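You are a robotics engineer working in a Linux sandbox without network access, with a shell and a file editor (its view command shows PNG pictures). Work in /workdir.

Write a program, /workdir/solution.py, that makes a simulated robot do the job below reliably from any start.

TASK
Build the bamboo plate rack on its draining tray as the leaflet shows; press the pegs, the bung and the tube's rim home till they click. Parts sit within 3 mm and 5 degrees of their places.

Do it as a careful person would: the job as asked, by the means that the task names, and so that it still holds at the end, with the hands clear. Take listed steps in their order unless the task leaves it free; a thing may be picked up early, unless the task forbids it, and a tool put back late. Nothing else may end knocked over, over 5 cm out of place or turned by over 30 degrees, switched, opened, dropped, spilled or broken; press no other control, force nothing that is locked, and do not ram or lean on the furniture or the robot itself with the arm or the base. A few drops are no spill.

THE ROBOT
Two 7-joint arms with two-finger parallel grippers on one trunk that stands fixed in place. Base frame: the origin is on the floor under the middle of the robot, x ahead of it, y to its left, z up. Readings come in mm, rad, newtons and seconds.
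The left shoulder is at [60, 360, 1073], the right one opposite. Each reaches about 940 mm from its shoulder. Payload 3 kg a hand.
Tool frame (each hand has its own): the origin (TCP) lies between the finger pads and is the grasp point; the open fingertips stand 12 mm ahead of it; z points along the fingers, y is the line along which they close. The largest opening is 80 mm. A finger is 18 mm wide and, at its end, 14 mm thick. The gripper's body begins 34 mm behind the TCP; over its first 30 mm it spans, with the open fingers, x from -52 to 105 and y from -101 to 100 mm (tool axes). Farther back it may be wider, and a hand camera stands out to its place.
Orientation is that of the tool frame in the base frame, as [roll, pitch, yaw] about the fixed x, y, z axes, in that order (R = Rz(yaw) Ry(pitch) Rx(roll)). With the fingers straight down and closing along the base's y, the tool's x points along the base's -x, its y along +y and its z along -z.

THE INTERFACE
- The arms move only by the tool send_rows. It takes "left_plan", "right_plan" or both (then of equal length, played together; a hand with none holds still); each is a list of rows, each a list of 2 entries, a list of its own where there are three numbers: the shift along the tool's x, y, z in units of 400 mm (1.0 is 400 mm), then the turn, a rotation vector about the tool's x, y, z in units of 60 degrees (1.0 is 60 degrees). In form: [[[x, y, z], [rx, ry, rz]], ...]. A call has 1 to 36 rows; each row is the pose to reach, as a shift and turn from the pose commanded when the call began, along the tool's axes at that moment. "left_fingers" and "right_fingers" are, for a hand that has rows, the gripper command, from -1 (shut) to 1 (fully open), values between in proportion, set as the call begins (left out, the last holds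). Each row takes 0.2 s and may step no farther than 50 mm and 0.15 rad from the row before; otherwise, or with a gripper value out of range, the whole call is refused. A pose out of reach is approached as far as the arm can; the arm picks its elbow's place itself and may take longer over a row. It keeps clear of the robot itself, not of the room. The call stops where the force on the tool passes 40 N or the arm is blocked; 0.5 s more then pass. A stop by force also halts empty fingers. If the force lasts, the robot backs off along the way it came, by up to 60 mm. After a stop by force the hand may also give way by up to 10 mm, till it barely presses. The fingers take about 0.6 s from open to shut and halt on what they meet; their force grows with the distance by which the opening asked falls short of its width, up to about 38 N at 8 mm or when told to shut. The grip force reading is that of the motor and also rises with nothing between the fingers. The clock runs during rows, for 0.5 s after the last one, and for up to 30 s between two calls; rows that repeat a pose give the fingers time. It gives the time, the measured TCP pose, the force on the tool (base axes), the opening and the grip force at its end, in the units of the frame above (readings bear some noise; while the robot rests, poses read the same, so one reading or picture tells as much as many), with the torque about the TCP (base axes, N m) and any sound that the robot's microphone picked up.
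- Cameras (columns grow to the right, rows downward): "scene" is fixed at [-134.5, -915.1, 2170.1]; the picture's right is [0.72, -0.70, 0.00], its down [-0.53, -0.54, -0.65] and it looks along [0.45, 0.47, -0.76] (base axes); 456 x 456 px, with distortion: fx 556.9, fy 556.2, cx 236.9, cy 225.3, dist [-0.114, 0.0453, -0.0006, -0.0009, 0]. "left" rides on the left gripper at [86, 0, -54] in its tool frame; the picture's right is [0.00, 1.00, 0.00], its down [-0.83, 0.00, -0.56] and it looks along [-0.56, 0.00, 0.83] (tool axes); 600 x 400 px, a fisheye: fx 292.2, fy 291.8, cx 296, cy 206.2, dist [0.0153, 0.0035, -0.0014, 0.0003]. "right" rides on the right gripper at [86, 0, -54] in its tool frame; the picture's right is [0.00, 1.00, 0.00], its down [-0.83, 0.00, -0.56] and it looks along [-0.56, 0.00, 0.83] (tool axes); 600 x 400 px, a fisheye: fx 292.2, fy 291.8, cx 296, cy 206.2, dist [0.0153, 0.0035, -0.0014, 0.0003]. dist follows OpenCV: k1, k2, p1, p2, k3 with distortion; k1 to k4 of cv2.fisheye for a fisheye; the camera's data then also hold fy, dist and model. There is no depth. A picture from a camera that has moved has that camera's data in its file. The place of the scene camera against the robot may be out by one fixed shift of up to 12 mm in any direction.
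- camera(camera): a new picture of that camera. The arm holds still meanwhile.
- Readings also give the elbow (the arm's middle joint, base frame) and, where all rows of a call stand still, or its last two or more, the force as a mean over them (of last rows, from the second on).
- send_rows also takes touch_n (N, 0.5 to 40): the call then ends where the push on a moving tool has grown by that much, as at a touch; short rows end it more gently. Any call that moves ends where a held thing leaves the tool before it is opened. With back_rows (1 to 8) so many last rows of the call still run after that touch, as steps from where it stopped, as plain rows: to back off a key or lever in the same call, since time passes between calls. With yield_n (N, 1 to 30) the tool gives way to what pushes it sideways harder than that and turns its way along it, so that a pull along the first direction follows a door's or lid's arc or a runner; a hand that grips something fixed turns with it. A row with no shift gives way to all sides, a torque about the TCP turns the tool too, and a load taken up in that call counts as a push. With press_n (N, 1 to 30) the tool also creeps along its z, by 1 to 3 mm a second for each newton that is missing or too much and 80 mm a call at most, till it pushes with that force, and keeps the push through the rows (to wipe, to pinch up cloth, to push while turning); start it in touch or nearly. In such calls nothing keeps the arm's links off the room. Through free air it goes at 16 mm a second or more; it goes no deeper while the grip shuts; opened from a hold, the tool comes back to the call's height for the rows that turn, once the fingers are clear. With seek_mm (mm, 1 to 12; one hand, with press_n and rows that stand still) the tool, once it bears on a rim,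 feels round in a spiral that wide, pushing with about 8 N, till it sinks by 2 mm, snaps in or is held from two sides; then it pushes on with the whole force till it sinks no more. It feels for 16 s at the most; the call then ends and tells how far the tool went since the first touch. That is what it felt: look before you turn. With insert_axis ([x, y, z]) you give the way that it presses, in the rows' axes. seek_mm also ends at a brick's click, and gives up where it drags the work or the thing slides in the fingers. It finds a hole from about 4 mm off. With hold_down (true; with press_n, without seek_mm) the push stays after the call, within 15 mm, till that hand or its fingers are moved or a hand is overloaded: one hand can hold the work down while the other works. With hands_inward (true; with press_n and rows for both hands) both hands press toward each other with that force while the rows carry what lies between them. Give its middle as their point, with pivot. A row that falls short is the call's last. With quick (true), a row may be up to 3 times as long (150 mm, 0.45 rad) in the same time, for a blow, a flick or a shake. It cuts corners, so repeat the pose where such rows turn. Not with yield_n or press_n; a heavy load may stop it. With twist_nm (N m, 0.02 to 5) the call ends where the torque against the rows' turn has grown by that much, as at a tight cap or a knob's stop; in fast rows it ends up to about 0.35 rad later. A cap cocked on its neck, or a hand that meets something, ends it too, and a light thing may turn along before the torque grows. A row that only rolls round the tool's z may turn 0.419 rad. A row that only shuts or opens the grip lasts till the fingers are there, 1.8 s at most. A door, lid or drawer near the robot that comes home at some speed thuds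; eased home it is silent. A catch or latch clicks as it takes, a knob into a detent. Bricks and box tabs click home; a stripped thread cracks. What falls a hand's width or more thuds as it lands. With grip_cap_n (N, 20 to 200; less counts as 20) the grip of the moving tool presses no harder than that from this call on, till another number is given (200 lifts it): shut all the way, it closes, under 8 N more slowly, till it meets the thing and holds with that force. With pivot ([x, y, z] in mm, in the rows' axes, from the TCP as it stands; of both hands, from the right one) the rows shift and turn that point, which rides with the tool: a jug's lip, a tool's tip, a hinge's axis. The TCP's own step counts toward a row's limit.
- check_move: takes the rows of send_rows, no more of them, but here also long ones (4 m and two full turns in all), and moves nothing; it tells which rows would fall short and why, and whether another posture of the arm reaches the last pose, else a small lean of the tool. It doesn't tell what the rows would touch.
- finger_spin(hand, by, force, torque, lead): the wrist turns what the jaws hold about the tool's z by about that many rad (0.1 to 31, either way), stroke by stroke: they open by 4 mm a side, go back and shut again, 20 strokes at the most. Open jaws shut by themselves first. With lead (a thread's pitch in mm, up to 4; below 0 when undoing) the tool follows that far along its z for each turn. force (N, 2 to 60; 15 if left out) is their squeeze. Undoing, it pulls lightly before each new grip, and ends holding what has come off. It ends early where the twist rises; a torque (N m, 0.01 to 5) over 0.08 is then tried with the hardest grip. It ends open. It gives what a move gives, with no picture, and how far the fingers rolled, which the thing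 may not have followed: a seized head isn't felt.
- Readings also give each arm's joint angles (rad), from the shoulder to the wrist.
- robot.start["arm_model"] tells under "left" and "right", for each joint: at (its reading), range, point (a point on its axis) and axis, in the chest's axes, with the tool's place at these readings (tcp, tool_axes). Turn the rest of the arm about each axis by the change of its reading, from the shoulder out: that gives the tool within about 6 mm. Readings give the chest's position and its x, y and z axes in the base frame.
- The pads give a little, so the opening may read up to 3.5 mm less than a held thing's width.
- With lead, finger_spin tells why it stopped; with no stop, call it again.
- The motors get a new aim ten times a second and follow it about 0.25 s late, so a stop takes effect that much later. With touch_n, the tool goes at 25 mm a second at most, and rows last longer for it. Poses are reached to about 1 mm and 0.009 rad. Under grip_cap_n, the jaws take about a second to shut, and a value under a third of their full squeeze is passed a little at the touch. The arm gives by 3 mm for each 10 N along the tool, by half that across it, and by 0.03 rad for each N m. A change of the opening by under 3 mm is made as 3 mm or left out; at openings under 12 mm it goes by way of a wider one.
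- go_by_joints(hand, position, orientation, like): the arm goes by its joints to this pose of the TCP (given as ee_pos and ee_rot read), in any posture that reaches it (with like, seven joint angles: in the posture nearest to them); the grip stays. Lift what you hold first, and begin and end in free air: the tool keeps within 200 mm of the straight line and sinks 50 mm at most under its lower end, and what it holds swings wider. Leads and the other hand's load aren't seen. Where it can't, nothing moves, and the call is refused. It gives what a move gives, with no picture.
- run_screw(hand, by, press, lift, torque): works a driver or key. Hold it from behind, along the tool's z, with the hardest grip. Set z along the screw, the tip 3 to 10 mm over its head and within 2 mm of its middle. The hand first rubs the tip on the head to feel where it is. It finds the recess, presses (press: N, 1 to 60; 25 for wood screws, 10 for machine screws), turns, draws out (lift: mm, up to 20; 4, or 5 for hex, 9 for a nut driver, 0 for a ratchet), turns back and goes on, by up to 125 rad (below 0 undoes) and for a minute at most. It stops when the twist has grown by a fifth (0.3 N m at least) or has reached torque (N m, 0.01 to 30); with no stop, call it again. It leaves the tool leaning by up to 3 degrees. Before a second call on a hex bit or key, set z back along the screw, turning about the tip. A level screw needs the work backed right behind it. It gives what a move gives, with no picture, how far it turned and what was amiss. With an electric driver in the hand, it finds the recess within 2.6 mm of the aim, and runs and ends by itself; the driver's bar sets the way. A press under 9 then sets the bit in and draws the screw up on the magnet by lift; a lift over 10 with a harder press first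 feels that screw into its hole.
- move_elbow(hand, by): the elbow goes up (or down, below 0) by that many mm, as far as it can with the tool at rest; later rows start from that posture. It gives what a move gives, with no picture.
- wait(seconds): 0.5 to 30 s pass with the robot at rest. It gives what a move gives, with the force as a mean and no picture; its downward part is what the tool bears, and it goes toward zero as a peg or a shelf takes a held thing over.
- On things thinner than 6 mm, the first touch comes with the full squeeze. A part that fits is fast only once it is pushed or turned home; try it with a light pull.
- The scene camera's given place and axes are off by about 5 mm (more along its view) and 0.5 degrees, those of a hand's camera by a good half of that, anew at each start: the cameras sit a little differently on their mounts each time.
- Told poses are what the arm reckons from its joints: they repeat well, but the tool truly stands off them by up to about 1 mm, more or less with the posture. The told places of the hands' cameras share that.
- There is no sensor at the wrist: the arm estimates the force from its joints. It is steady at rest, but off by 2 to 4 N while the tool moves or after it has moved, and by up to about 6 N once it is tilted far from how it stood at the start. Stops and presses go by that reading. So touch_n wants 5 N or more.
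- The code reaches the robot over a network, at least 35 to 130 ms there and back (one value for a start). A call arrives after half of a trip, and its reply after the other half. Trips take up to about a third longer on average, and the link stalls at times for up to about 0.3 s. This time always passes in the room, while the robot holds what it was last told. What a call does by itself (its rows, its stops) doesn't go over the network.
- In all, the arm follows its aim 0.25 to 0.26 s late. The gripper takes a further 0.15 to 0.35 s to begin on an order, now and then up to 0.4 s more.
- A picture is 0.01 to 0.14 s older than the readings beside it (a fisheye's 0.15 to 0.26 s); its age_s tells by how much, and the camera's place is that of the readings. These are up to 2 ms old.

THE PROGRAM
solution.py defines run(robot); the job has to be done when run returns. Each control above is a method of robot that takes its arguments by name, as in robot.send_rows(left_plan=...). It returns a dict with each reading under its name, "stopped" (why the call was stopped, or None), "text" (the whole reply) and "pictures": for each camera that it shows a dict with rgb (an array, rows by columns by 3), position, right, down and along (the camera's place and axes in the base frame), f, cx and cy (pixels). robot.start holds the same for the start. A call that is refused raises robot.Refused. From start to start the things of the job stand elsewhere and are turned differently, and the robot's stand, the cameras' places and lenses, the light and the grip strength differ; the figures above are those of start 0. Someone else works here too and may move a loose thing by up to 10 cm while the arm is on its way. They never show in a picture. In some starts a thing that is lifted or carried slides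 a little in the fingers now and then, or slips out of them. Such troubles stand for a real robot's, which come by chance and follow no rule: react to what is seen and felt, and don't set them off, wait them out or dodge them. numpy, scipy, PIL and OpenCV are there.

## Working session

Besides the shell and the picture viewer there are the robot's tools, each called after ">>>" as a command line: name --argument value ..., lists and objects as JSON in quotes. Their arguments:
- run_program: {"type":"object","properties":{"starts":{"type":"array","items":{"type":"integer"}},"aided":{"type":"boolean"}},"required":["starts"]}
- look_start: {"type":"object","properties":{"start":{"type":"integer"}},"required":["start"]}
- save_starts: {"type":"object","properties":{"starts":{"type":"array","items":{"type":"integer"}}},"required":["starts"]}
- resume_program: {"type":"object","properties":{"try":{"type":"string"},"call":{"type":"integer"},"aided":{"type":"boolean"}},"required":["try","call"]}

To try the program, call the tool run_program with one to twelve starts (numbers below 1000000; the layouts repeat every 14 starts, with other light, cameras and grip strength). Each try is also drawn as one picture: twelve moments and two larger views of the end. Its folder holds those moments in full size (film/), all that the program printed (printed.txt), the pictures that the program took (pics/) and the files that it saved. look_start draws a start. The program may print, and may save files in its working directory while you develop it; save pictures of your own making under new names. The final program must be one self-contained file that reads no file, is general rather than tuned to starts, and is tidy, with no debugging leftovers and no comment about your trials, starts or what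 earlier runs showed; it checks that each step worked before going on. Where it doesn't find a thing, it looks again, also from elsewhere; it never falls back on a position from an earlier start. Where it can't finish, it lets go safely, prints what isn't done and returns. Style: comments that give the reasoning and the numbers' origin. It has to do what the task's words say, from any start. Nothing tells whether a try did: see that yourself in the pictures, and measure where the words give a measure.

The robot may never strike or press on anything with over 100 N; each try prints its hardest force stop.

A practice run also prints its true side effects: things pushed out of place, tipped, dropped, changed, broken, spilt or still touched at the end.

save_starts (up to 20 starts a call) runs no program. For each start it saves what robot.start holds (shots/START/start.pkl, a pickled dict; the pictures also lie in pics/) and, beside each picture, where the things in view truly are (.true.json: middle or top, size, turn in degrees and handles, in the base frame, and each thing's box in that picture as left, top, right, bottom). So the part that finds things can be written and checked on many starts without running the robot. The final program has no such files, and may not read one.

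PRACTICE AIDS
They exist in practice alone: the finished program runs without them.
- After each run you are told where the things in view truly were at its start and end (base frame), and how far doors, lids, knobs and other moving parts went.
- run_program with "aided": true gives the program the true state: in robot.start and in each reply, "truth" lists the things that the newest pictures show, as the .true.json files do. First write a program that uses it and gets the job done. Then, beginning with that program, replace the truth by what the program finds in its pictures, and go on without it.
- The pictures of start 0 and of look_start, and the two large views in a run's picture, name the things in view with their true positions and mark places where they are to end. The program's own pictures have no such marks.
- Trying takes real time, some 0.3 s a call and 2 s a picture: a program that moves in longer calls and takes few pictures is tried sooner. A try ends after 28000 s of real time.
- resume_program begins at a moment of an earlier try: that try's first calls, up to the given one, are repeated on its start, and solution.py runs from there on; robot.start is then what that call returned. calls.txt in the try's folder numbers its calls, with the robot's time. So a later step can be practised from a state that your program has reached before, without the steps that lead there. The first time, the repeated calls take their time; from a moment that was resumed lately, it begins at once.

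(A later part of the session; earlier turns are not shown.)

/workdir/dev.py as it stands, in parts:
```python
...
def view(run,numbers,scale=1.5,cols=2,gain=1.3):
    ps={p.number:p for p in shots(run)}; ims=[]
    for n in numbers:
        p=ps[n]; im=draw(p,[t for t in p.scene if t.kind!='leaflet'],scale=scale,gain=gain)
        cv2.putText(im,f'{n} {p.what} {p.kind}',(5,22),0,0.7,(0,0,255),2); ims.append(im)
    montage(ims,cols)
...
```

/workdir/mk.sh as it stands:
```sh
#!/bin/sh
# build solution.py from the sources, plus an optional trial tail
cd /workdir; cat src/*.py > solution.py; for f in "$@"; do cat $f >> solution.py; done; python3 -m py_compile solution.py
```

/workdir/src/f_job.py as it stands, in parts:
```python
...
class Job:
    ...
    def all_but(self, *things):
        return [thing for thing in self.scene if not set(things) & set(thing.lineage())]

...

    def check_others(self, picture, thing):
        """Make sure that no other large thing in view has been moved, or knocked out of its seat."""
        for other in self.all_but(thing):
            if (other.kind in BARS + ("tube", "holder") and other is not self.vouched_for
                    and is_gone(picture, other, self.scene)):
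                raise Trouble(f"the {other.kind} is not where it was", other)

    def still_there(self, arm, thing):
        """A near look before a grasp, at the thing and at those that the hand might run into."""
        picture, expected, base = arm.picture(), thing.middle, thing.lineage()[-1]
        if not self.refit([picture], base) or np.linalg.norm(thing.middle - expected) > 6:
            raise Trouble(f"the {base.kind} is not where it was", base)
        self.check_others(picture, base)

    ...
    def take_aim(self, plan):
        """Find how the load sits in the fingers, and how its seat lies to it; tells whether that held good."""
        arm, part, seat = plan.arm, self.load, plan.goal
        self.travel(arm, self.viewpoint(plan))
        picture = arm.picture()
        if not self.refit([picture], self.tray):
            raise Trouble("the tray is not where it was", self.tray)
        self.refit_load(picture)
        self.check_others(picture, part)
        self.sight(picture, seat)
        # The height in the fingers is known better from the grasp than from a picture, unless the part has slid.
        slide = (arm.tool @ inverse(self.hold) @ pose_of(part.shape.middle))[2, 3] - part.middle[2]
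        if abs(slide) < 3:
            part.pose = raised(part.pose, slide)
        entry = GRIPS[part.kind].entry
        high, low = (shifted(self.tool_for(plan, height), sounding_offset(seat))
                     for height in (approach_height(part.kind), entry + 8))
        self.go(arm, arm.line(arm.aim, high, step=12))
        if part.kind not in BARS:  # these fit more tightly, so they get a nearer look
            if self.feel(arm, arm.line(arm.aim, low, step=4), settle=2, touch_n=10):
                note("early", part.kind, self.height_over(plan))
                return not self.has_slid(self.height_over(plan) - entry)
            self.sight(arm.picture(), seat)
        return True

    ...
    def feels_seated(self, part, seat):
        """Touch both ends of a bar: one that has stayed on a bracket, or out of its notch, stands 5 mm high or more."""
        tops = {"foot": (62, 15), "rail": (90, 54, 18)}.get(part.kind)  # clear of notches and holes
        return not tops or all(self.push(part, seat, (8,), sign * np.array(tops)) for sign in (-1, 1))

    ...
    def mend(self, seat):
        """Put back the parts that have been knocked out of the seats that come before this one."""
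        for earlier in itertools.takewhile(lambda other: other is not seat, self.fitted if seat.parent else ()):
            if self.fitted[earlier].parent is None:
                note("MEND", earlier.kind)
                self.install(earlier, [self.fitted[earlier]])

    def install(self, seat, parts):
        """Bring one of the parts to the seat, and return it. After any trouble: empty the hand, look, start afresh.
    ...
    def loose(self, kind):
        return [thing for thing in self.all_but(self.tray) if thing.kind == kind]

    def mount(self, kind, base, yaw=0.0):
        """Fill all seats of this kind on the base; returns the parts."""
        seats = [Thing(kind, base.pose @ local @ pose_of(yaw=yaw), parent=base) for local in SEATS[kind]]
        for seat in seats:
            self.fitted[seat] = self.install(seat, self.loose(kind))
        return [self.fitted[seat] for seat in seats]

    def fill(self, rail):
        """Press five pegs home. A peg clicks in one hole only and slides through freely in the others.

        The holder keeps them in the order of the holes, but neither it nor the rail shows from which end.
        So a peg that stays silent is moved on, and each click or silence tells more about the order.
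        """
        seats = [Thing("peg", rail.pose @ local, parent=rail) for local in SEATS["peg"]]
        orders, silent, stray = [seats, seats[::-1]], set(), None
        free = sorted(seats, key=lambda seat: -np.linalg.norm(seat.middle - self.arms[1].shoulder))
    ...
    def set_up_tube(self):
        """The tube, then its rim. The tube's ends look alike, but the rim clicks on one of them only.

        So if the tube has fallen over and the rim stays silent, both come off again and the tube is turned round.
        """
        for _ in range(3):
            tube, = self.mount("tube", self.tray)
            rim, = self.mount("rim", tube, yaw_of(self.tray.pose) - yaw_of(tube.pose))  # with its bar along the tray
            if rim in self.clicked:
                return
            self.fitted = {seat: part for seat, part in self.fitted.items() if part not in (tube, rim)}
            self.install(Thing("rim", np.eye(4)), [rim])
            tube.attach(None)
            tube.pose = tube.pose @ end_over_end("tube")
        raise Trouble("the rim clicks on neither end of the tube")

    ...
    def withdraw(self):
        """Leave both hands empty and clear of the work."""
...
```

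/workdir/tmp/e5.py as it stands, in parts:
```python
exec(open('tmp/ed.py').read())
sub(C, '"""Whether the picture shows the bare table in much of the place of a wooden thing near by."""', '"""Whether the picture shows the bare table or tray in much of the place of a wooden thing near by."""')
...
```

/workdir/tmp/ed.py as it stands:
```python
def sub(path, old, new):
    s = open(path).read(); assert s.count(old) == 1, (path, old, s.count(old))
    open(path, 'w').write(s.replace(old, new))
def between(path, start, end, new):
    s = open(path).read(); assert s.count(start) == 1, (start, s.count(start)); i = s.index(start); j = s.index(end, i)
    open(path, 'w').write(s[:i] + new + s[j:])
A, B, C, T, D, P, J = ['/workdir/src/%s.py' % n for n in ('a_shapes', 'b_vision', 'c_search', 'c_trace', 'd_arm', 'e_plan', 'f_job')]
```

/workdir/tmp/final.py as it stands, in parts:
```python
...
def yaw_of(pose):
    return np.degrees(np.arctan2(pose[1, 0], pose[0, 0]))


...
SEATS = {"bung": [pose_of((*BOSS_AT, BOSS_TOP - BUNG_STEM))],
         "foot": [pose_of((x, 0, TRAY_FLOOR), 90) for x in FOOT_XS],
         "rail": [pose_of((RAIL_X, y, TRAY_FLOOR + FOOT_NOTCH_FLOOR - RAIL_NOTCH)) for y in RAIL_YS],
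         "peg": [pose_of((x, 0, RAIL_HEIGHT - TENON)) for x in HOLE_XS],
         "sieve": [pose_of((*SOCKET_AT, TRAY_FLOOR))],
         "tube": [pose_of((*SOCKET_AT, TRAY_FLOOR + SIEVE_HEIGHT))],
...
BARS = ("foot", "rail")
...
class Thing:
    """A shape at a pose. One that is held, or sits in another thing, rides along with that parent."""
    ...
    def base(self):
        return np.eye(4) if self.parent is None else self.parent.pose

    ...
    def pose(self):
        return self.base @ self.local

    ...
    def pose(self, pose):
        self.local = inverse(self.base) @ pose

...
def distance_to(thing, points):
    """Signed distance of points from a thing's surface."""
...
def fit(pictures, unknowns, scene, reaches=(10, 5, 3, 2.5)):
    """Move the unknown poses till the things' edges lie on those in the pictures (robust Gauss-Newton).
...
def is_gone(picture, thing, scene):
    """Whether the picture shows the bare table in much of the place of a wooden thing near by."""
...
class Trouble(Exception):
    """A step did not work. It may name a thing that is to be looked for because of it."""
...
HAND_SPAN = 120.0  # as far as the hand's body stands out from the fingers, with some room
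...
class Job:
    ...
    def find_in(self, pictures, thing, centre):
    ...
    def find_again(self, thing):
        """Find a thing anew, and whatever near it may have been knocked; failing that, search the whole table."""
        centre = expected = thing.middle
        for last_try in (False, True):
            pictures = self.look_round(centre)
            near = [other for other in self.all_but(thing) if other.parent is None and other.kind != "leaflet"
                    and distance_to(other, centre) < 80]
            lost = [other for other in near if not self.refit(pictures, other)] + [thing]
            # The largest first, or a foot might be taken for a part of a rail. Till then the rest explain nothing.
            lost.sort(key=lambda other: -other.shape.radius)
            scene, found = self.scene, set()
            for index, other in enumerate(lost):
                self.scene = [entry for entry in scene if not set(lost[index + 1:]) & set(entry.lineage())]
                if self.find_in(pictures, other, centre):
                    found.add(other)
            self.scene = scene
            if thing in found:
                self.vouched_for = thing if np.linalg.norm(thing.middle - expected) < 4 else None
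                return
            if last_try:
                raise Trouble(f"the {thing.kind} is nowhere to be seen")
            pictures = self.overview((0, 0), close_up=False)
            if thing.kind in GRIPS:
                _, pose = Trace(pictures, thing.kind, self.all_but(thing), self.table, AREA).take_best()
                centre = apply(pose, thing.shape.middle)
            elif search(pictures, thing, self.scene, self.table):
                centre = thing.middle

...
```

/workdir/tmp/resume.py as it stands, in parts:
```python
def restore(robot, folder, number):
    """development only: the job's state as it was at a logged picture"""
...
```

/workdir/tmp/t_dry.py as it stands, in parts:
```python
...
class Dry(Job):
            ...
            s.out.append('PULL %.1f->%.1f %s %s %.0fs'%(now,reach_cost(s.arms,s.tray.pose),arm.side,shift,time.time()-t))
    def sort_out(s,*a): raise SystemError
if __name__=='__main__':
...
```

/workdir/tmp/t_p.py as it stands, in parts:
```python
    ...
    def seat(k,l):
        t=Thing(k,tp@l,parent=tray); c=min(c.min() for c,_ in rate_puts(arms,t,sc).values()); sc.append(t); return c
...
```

```bash
cd /workdir; cat > tmp/e6.py <<'EOF'
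exec(open('tmp/ed.py').read())
sub(J, '''    def check_others(self, picture, thing):
        """Make sure that no other large thing in view has been moved, or knocked out of its seat."""
        for other in self.all_but(thing):
            if (other.kind in BARS + ("tube", "holder") and other is not self.vouched_for
                    and is_gone(picture, other, self.scene)):
                raise Trouble(f"the {other.kind} is not where it was", other)
''', '''    def check_on(self, things, picture):
        """Make sure that no large one of these things has been moved, or knocked out of its seat, if it is in view."""
        for thing in things:
            if (thing.kind in BARS + ("tube", "holder") and thing is not self.vouched_for
                    and is_gone(picture, thing, self.scene)):
                raise Trouble(f"the {thing.kind} is not where it was", thing)
''')
sub(J, "self.check_others(picture, base)", "self.check_on(self.all_but(base), picture)")
sub(J, "self.check_others(picture, part)", "self.check_on([fitted for fitted in self.fitted.values() if fitted.parent and fitted is not part], picture)")
sub(J, "                self.install(earlier, [self.fitted[earlier]])", "                self.fit(earlier, [self.fitted[earlier]])")
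between(J, '    def mount(self, kind, base, yaw=0.0):', '    def fill(self, rail):', '''    def fit(self, seat, parts):
        part = self.fitted[seat] = self.install(seat, parts)
        if part.kind == "tube":  # being round, it may count as turned like the tray, which its rim's bar has to be
            part.pose = seat.pose
        return part

    def mount(self, kind, base):
        """Fill all seats of this kind on the base; returns the parts."""
        return [self.fit(Thing(kind, base.pose @ local, parent=base), self.loose(kind)) for local in SEATS[kind]]

''')
sub(J, '''self.mount("rim", tube, yaw_of(self.tray.pose) - yaw_of(tube.pose))  # with its bar along the tray''', '''self.mount("rim", tube)''')
EOF
python3 tmp/e6.py; sed -i 's/def fit(self, seat, parts)/def assemble(self, seat, parts)/; s/self\.fit(/self.assemble(/g' src/f_job.py; grep -n "assemble" src/f_job.py; sed -i 's/def sort_out(s,\*a)/def sort_out(s,*a)/' tmp/t_dry.py; python3 fin.py tmp/final.py; (./py tmp/t_dry.py 0 2 4 6 8 10 12 | cut -c1-400 > tmp/r1.txt &); ./py tmp/t_dry.py 1 3 5 7 9 11 13 | cut -c1-400; sleep 20; cat tmp/r1.txt
```

```text
622:                self.assemble(earlier, [self.fitted[earlier]])
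671:    def assemble(self, seat, parts):
679:        return [self.assemble(Thing(kind, base.pose @ local, parent=base), self.loose(kind)) for local in SEATS[kind]]
2463 lines; 0 over 120: []
1 7s buR 0.1 t19 push:r0 | foL 0.4 t0 o0 r0/6 l0@-62 l19@62 | foR 0.0 t0 o0 r0@-62 r0@62 | raL 1.5 t0 o60 r0/6 r0@-90 l19@90 | raL 0.3 t0 o-60 l0@-90 r0@90 | peR 0.1 t19 | peR 0.7 t19 | peR 0.1 t0 | peR 0.0 t0 | peR 0.2 t20 | peR 0.0 t0 | peR 0.0 t0 | peR 0.0 t0 | peR 0.0 t0 | peR 0.1 t19 | siR 0.0 t0 push:r0 | tuR 0.0 t0 | riR 0.6 t19 push:r0
3 7s buR 0.0 t0 push:r0 | foL 0.4 t0 o0 r0/6 l0@-62 l19@62 | foL 0.2 t34 o-15 r0@-62 r19@62 | raL 1.2 t0 o60 r0/6 r0@-90 l0@90 | raL 1.8 t45 o-60 l0@-90 r0@90 | peR 0.1 t20 | peR 0.9 t20 | peR 1.0 t40 | peR 0.6 t20 | peR 0.2 t0 | peR 0.0 t0 | peR 0.0 t0 | peR 0.0 t0 | peR 0.0 t0 | peR 0.0 t0 | siR 0.0 t0 push:r0 | tuR 0.1 t20 | riR 0.6 t0 push:r0
5 10s buL 0.0 t0 push:l0 | foL 0.4 t0 o0 r0/6 l0@-62 l0@62 | foL 0.0 t0 o0 l0@-62 r0@62 | raL 0.0 t0 o0 l0@-90 l0@90 | raL 2.2 t39 o-75 r6/0 l0@-90 l0@90 | peL 0.1 t27 | peL 0.4 t27 | peR 0.9 t20 | peR 0.2 t0 | peR 0.1 t0 | peR 0.1 t20 | peR 0.0 t0 | peR 0.0 t0 | peR 0.0 t0 | peR 0.3 t20 | siR 0.0 t0 push:r0 | tuR 0.0 t0 | riR>rest 3.6 t33 | riR 0.5 t0 push:r0
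7 11s buR 0.0 t0 push:r0 | foL 0.5 t19 o15 r0/6 l0@-62 l19@62 | foR 0.2 t0 o-62 r0@-62 r19@62 | raL>rest 3.3 t0 o0 | raR 1.3 t0 o-60 r0/6 r19@-90 l19@90 | raL 0.2 t0 o-60 l0@-90 r0@90 | peR 0.1 t19 | peR 1.0 t39 | peR 1.0 t39 | peR 0.6 t19 | peR 0.6 t26 | peR 0.0 t0 | peR 0.0 t0 | peR 0.0 t0 | peR 0.1 t19 | peR 0.3 t26 | siR 0.1 t19 push:r20 | tuR 0.1 t19 | riR 0.6 t19 push:r19
9 9s buR 0.2 t27 push:l0 | foL 0.9 t34 o-62 r0/6 r0@-62 r20@62 | foL 0.0 t0 o0 l0@-62 l19@62 | raL 0.2 t0 o-60 l0@-90 r0@90 | raL 1.7 t0 o-60 r0/6 l19@-90 r0@90 | peR 0.0 t0 | peR 0.0 t0 | peR 0.0 t0 | peR 0.0 t0 | peR 0.0 t0 | peR 0.1 t20 | peR 0.3 t20 | peR 0.0 t0 | peR 0.0 t0 | peR 0.0 t0 | siR 0.0 t0 push:l0 | tuR 0.2 t34 | riR 0.6 t0 push:l0
11 17s PULL inf->0.5 left [-40.7 -23.5   0. ] 7s | buR 0.0 t0 push:l0 | foR 1.3 t0 o-62 r0/6 r19@-62 r34@62 | foL 0.0 t0 o0 l0@-62 r0@62 | raL 0.2 t27 o30 r19@-90 r0@90 | raL 0.2 t0 o-60 l0@-90 r27@90 | peR 0.1 t19 | peR 0.0 t0 | peR 0.0 t0 | peR 0.0 t0 | peR 0.0 t0 | peR 0.1 t19 | peR 0.1 t19 | peR 0.0 t0 | peR 0.0 t0 | peR 0.0 t0 | siR 0.1 t20 push:r0 | tuR 0.0 t0 | riR 1.2 t33 push:r0
13 7s buR 0.0 t0 push:r0 | foL 0.4 t0 o0 r0/6 l0@-62 l0@62 | foL 0.1 t20 o0 l0@-62 r19@62 | raL 0.2 t0 o-45 l0@-90 l26@90 | raL 0.0 t0 o0 l0@-90 l0@90 | peR 0.2 t34 | peR 0.9 t20 | peR 0.9 t20 | peR 0.9 t20 | peR 0.5 t20 | peR 0.1 t20 | peR 0.0 t0 | peR 0.0 t0 | peR 0.0 t0 | peR 0.2 t20 | siR 0.0 t0 push:r0 | tuR 0.0 t0 | riR 0.6 t0 push:r0
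0 10s buR 0.0 t0 push:r0 | foL 0.6 t19 o-15 r0/6 l0@-62 l49@62 | foL 0.8 t20 o-62 r0@-62 r0@62 | raL>rest 2.5 t0 o0 | raR 0.4 t0 o-60 r0@-90 l39@90 | raL 1.0 t0 o-45 r0/6 l19@-90 r0@90 | peR 0.2 t33 | peR 0.9 t26 | peR 0.9 t19 | peR 0.7 t0 | peR 0.0 t0 | peR 0.1 t19 | peR 0.2 t0 | peR 0.0 t0 | peR 0.0 t0 | peR 0.0 t0 | siR 1.3 t44 push:r0 | tuR 0.1 t19 | riR 0.5 t0 push:r0
2 6s buR 0.1 t27 push:r0 | foL 0.4 t0 o0 r0/6 l0@-62 l19@62 | foL 0.2 t34 o-15 r0@-62 r20@62 | raL 1.6 t0 o-60 r0/6 l19@-90 r0@90 | raL 0.0 t0 o0 l0@-90 r0@90 | peR 0.1 t27 | peR 0.8 t20 | peR 0.9 t20 | peR 0.6 t20 | peR 0.8 t34 | peR 0.0 t0 | peR 0.0 t0 | peR 0.0 t0 | peR 0.2 t20 | peR 0.6 t27 | siR 0.0 t0 push:r0 | tuR 0.0 t0 | riR 0.6 t0 push:r0
4 14s PULL inf->1.4 left [-45.4  -12.16   0.  ] 5s | buR 0.0 t0 push:l0 | foR 2.2 t0 o62 r0/12 l39@-62 r19@62 | foL 0.1 t20 o15 r0@-62 l0@62 | raL 0.1 t20 o15 r19@-90 l0@90 | raL 0.1 t0 o-30 l0@-90 l39@90 | peR 0.1 t19 | peR 0.0 t0 | peR 0.0 t0 | peR 0.1 t0 | peR 1.2 t26 | peR 0.1 t26 | peR 0.1 t19 | peR 0.0 t0 | peR 0.1 t19 | peR 1.2 t49 | siR 0.0 t0 push:l0 | tuR 0.1 t27 | riR 0.5 t0 push:l0
6 12s buR>rest 2.5 t20 | buL 0.4 t27 push:l27 | foL 0.4 t0 o0 r0/6 l0@-62 l0@62 | foL 0.7 t0 o-62 r6/0 l0@-62 l20@62 | raL 0.0 t0 o0 l0@-90 l0@90 | raL 0.0 t0 o0 l0@-90 l0@90 | peL 0.0 t0 | peR 0.1 t20 | peR 0.0 t0 | peR 0.1 t20 | peR 0.3 t20 | peL 0.1 t20 | peL 0.1 t20 | peR 0.0 t0 | peR 0.1 t20 | peR 0.1 t27 | siR>rest 2.2 t19 | siL 0.1 t19 push:l20 | tuL 0.1 t19 | riR>rest 3.8 t39 | riL 0.6 t20
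8 25s buR 0.1 t20 push:l0 | foL 0.4 t0 o0 r0/6 l0@-62 l0@62 | foL 0.2 t0 o-62 l0@-62 l26@62 | raL 0.2 t0 o-45 l0@-90 l19@90 | raL 0.0 t0 o0 l0@-90 l0@90 | peL 0.1 t27 | peL 0.2 t27 | peL 0.9 t34 | peR 0.9 t20 | peR 0.9 t20 | peR 0.1 t20 | peL 0.5 t34 | peR 0.3 t0 | peR 0.0 t0 | peR 0.3 t20 | siR 0.1 t20 push:r0 | tuR 0.0 t0 | riR 0.6 t0 push:r0
10 5s PULL 1.4->0.4 left [-32.   0.   0.] 2s | buR 0.1 t19 push:r0 | foL 0.4 t0 o0 r0/6 l0@-62 l0@62 | foL 0.1 t19 o15 r19@-62 l0@62 | raL 0.1 t0 o-30 l0@-90 l26@90 | raL 0.0 t0 o0 l0@-90 r0@90 | peL 0.1 t20 | peL 0.3 t27 | peR 1.0 t40 | peR 1.0 t40 | peR 0.8 t20 | peR 0.1 t20 | peR 0.0 t0 | peR 0.0 t0 | peR 0.0 t0 | peR 0.0 t0 | siR 0.1 t19 push:r20 | tuR 0.1 t20 | riR 0.6 t20 push:r20
12 8s PULL inf->0.4 left [-33.23  33.23   0.  ] 3s | buL 0.1 t26 push:l27 | foL 0.4 t0 o0 r0/6 l0@-62 l0@62 | foL 0.3 t0 o-62 l0@-62 l0@62 | raL 0.0 t0 o0 l0@-90 l0@90 | raL 0.0 t0 o0 l0@-90 l0@90 | peL 0.1 t27 | peR 0.1 t27 | peR 0.1 t20 | peR 0.1 t20 | peR 0.1 t20 | peR 0.1 t20 | peR 0.1 t20 | peR 0.0 t0 | peR 0.0 t0 | peR 0.1 t20 | siR>rest 3.5 t34 | siL 0.2 t19 push:l19 | tuR>rest 2.8 t50 | tu
```

```bash
cd /workdir; cat > tmp/x_e.py <<'EOF'

def _run(robot):
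    job=restore(robot,"059_start148",253)
    for kind in ("bung","foot"):
        for local in SEATS[kind]:
            seat=Thing(kind,job.tray.pose@local,parent=job.tray)
            job.fitted[seat]=min([t for t in job.scene if t.kind==kind],key=lambda t:np.linalg.norm(t.middle-seat.middle))
    foot=job.fitted[seat]; job.feels_seated(foot,foot)
    try: job.mount("rail",job.tray); print("installed")
    except Trouble as e: print("gave up",e)
    job.withdraw()
EOF
./mk.sh tmp/log.py tmp/resume.py tmp/x_e.py
```

```text
(no output)
```

>>> resume_program --try "059_start148" --call 253

```text
start 148: the program ran to its end; ended at 990 s after 190 calls; force stops 0; side effects: none; picture: runs/060_start148/film.png
truly, at the start (base frame, mm): draining tray middle [758.0, 36.0, 751.0], turned -91.0 degrees; rack foot middle [849.0, 274.0, 752.0], turned -6.0 degrees; rack rail middle [786.0, 376.0, 751.0], turned 1.0 degrees; rack foot middle [650.0, 332.0, 752.0], turned -4.0 degrees; rack rail middle [703.0, 469.0, 751.0], turned 17.0 degrees; drain sieve middle [699.0, -350.0, 744.0], turned -119.0 degrees; chopstick tube middle [819.0, -418.0, 792.0], turned 54.0 degrees; rack peg middle [672.0, -173.0, 784.0], turned -90.0 degrees; rack peg middle [716.0, -173.0, 784.0], turned -90.0 degrees; rack peg middle [760.0, -173.0, 784.0], turned -90.0 degrees; rack peg middle [804.0, -173.0, 784.0], turned -90.0 degrees; rack peg middle [848.0, -173.0, 784.0], turned -90.0 degrees; rack peg middle [672.0, -217.0, 784.0], turned -90.0 degrees; rack peg middle [716.0, -217.0, 784.0], turned -90.0 degrees; rack peg middle [760.0, -217.0, 784.0], turned -90.0 degrees; rack peg middle [804.0, -217.0, 784.0], turned -90.0 degrees
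truly, at the end (base frame, mm): draining tray middle [771.0, 32.0, 751.0], turned -91.0 degrees; rack foot middle [770.0, -27.0, 756.0], turned -1.0 degrees; rack rail middle [809.0, 69.0, 765.0], turned -90.0 degrees; rack foot middle [772.0, 165.0, 756.0], turned 179.0 degrees; rack rail middle [733.0, 69.0, 765.0], turned -90.0 degrees; drain sieve middle [699.0, -350.0, 744.0], turned -119.0 degrees; chopstick tube middle [819.0, -418.0, 792.0], turned 54.0 degrees; rack peg middle [672.0, -173.0, 784.0], turned -90.0 degrees; rack peg middle [716.0, -173.0, 784.0], turned -90.0 degrees; rack peg middle [760.0, -173.0, 784.0], turned -90.0 degrees; rack peg middle [804.0, -173.0, 784.0], turned -90.0 degrees; rack peg middle [848.0, -173.0, 784.0], turned -90.0 degrees; rack peg middle [672.0, -217.0, 784.0], turned -90.0 degrees; rack peg middle [716.0, -217.0, 784.0], turned -90.0 degrees; rack peg middle [760.0, -217.0, 784.0], turned -90.0 degrees; rack peg middle [804.0, -217.0, 784.0], turned -90.0 degrees
installed
```

```bash
cd /workdir; ./lg 060_start148 170 | grep -vE "^ *(round|refit|trace|votes|view|fits|search|#|sight)" | head -70
```

```text
pressed foot 8 1.44 0
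pressed foot 8 6.77 0
sought foot 6.47
pressed foot 8 6.57 0
plan rail left 0.27 [0.27 0. -0. ] [-92.04 0. -0. ] [-45. 0. 18.] [800.54 73.69 764.51] [-0. -0. 1.] True
TROUBLE the foot is not where it was
found foot ((foot True)) [766.38 130.17 753.5 ] [-0. -1. 0.] pic278
MEND foot
plan foot right 8.95 [177.31 40. 0. ] [0. -50. 0.] [50. -9. 12.] [620. 280. 815.] [1. 0. 0.] False
gripped 23.70 ([0.04 0.07 -0.36] [0.2 0.28 -0.13])
held foot 0.97 ([-0.73 -1.03 -0.54] [0.02 -0.25 0.7 ]) pic290
down foot 0.69 ([0.69 0.18 0.13] [-0.03 0.15 0. ])
found foot ((foot True)) [621.38 281.73 815. ] [1. 0. 0.] pic305
plan foot left 4.96 [-89.41 -50. 0. ] [-90. 40. 0.] [62.5 0. 18. ] [620. 280. 752.] [0. 0. 1.] False
gripped 19.80 ([-0.01 0.23 -0.15] [0.13 0.09 0.18])
held foot 0.99 ([-0.44 1.91 0.32] [-0.13 0.2 -0.09]) pic314
down foot -0.16 ([0.46 0.56 -0.16] [0.24 0.22 -0.16])
found foot ((foot True)) [619.6 279.34 752. ] [-0. 0. 1.] pic327
plan foot left 0.38 [-90.22 0. 0. ] [-1.95 0. 6. ] [0. 0. 20.] [768.96 165.29 755.5 ] [-0. -0. 1.] True
gripped 19.50 ([-0.32 0.2 -0.4 ] [0.03 0.11 0.03])
SLIPPED foot [759.81 142.74 753.12]
TROUBLE the foot slipped out of the fingers
found foot ((foot True)) [742.31 150.1 759.87] [0.07 -0. 1. ] pic344
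plan foot left 0.45 [-13.03 3.78 0.1 ] [-181.92 -0. -6. ] [15. -0. 20.] [769.03 165.16 755.5 ] [-0. -0. 1.] True
gripped 19.50 ([-0.22 0.57 -0.37] [-0.01 -0.17 0.28])
held foot 0.98 ([0.97 -0.81 -0.37] [0.16 0.01 -0.68]) pic353
tap foot -0.15 [0. 0.] [0.61 -0.06]
placed foot 1.08 ([-0.31 -0.58 -0.75] [0.13 -0.04 -0.03]) 0.95 pic359
pressed foot 8 1.30 0
pressed foot 8 1.44 0
plan rail left 0.40 [0.28 0. -0. ] [-92.15 -0. -0. ] [-60. 0. 18.] [803.86 68.21 764.51] [0. -0. 1.] True
gripped 21.80 ([-0.19 0.02 -0.1 ] [0.09 -0.06 -0.21])
held rail 0.84 ([-0.17 1.22 -0.31] [-0.01 -0.06 -0.41]) pic376
tap rail 3.38 [0. 0.] [0.36 -0.26]
placed rail 1.26 ([0.23 0.55 0.4 ] [-0.11 0.31 -0.02]) 0.19 pic382
TROUBLE the rail does not sit right
found rail ((rail True)) [805.98 67.71 771.07] [-0.04 0.16 0.99] pic392
plan rail left 2.06 [91.44 47.28 4.76] [87.89 45. 0. ] [60. 0. 20.85] [804.7 67.91 764.51] [-0. 0. 1.] True
gripped 21.60 ([0.08 -0.31 -0.2 ] [0.11 -0.3 0.01])
held rail 0.83 ([-0.31 -0.21 -0.83] [0.02 0.88 -0.05]) pic401
tap rail 3.42 [0. 0.] [-0.26 0.46]
placed rail 3.41 ([0.52 -0.88 2.88] [0.14 0.22 -0.44]) 0.62 pic407
pressed rail 8 9.32 0
sought rail 1.52
pressed rail 8 1.52 0
pressed rail 8 1.18 0
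plan rail left 0.02 [16.36 -0. -0. ] [-92.15 -0. -0. ] [0. 0. 18.] [727.87 71.47 764.52] [0. -0. 1.] True
gripped 21.80 ([-0.43 0.12 -0.8 ] [-0.09 -0.11 -0.18])
held rail 0.65 ([-0.77 1.75 -0.41] [-0.04 -0.12 -0.04]) pic427
tap rail 0.19 [0. 0.] [0.4 -0.2]
placed rail 1.71 ([-1.15 0.5 0.1 ] [-0.07 -0.07 -0.33]) 0.87 pic433
pressed rail 8 1.28 0
pressed rail 8 1.27 0
```

```bash
cd /workdir; cat > tmp/e7.py <<'EOF'
exec(open('tmp/ed.py').read())
sub(J, '''            near = [other for other in self.all_but(thing) if other.parent is None and other.kind != "leaflet"
                    and distance_to(other, centre) < 80]
''', '''            # The tube is tall enough to meet the hand's body, far from the fingers.
            near = [other for other in self.all_but(thing) if other.parent is None and other.kind != "leaflet"
                    and distance_to(other, centre) < 80 + HAND_SPAN * (other.kind == "tube")]
''')
sub(J, "if self.find_in(pictures, other, centre):", "if self.find_in(pictures, other, centre if other is thing else other.middle):")
EOF
python3 tmp/e7.py; ./mk.sh tmp/log.py; python3 fin.py tmp/final.py
```

```text
2464 lines; 0 over 120: []
```

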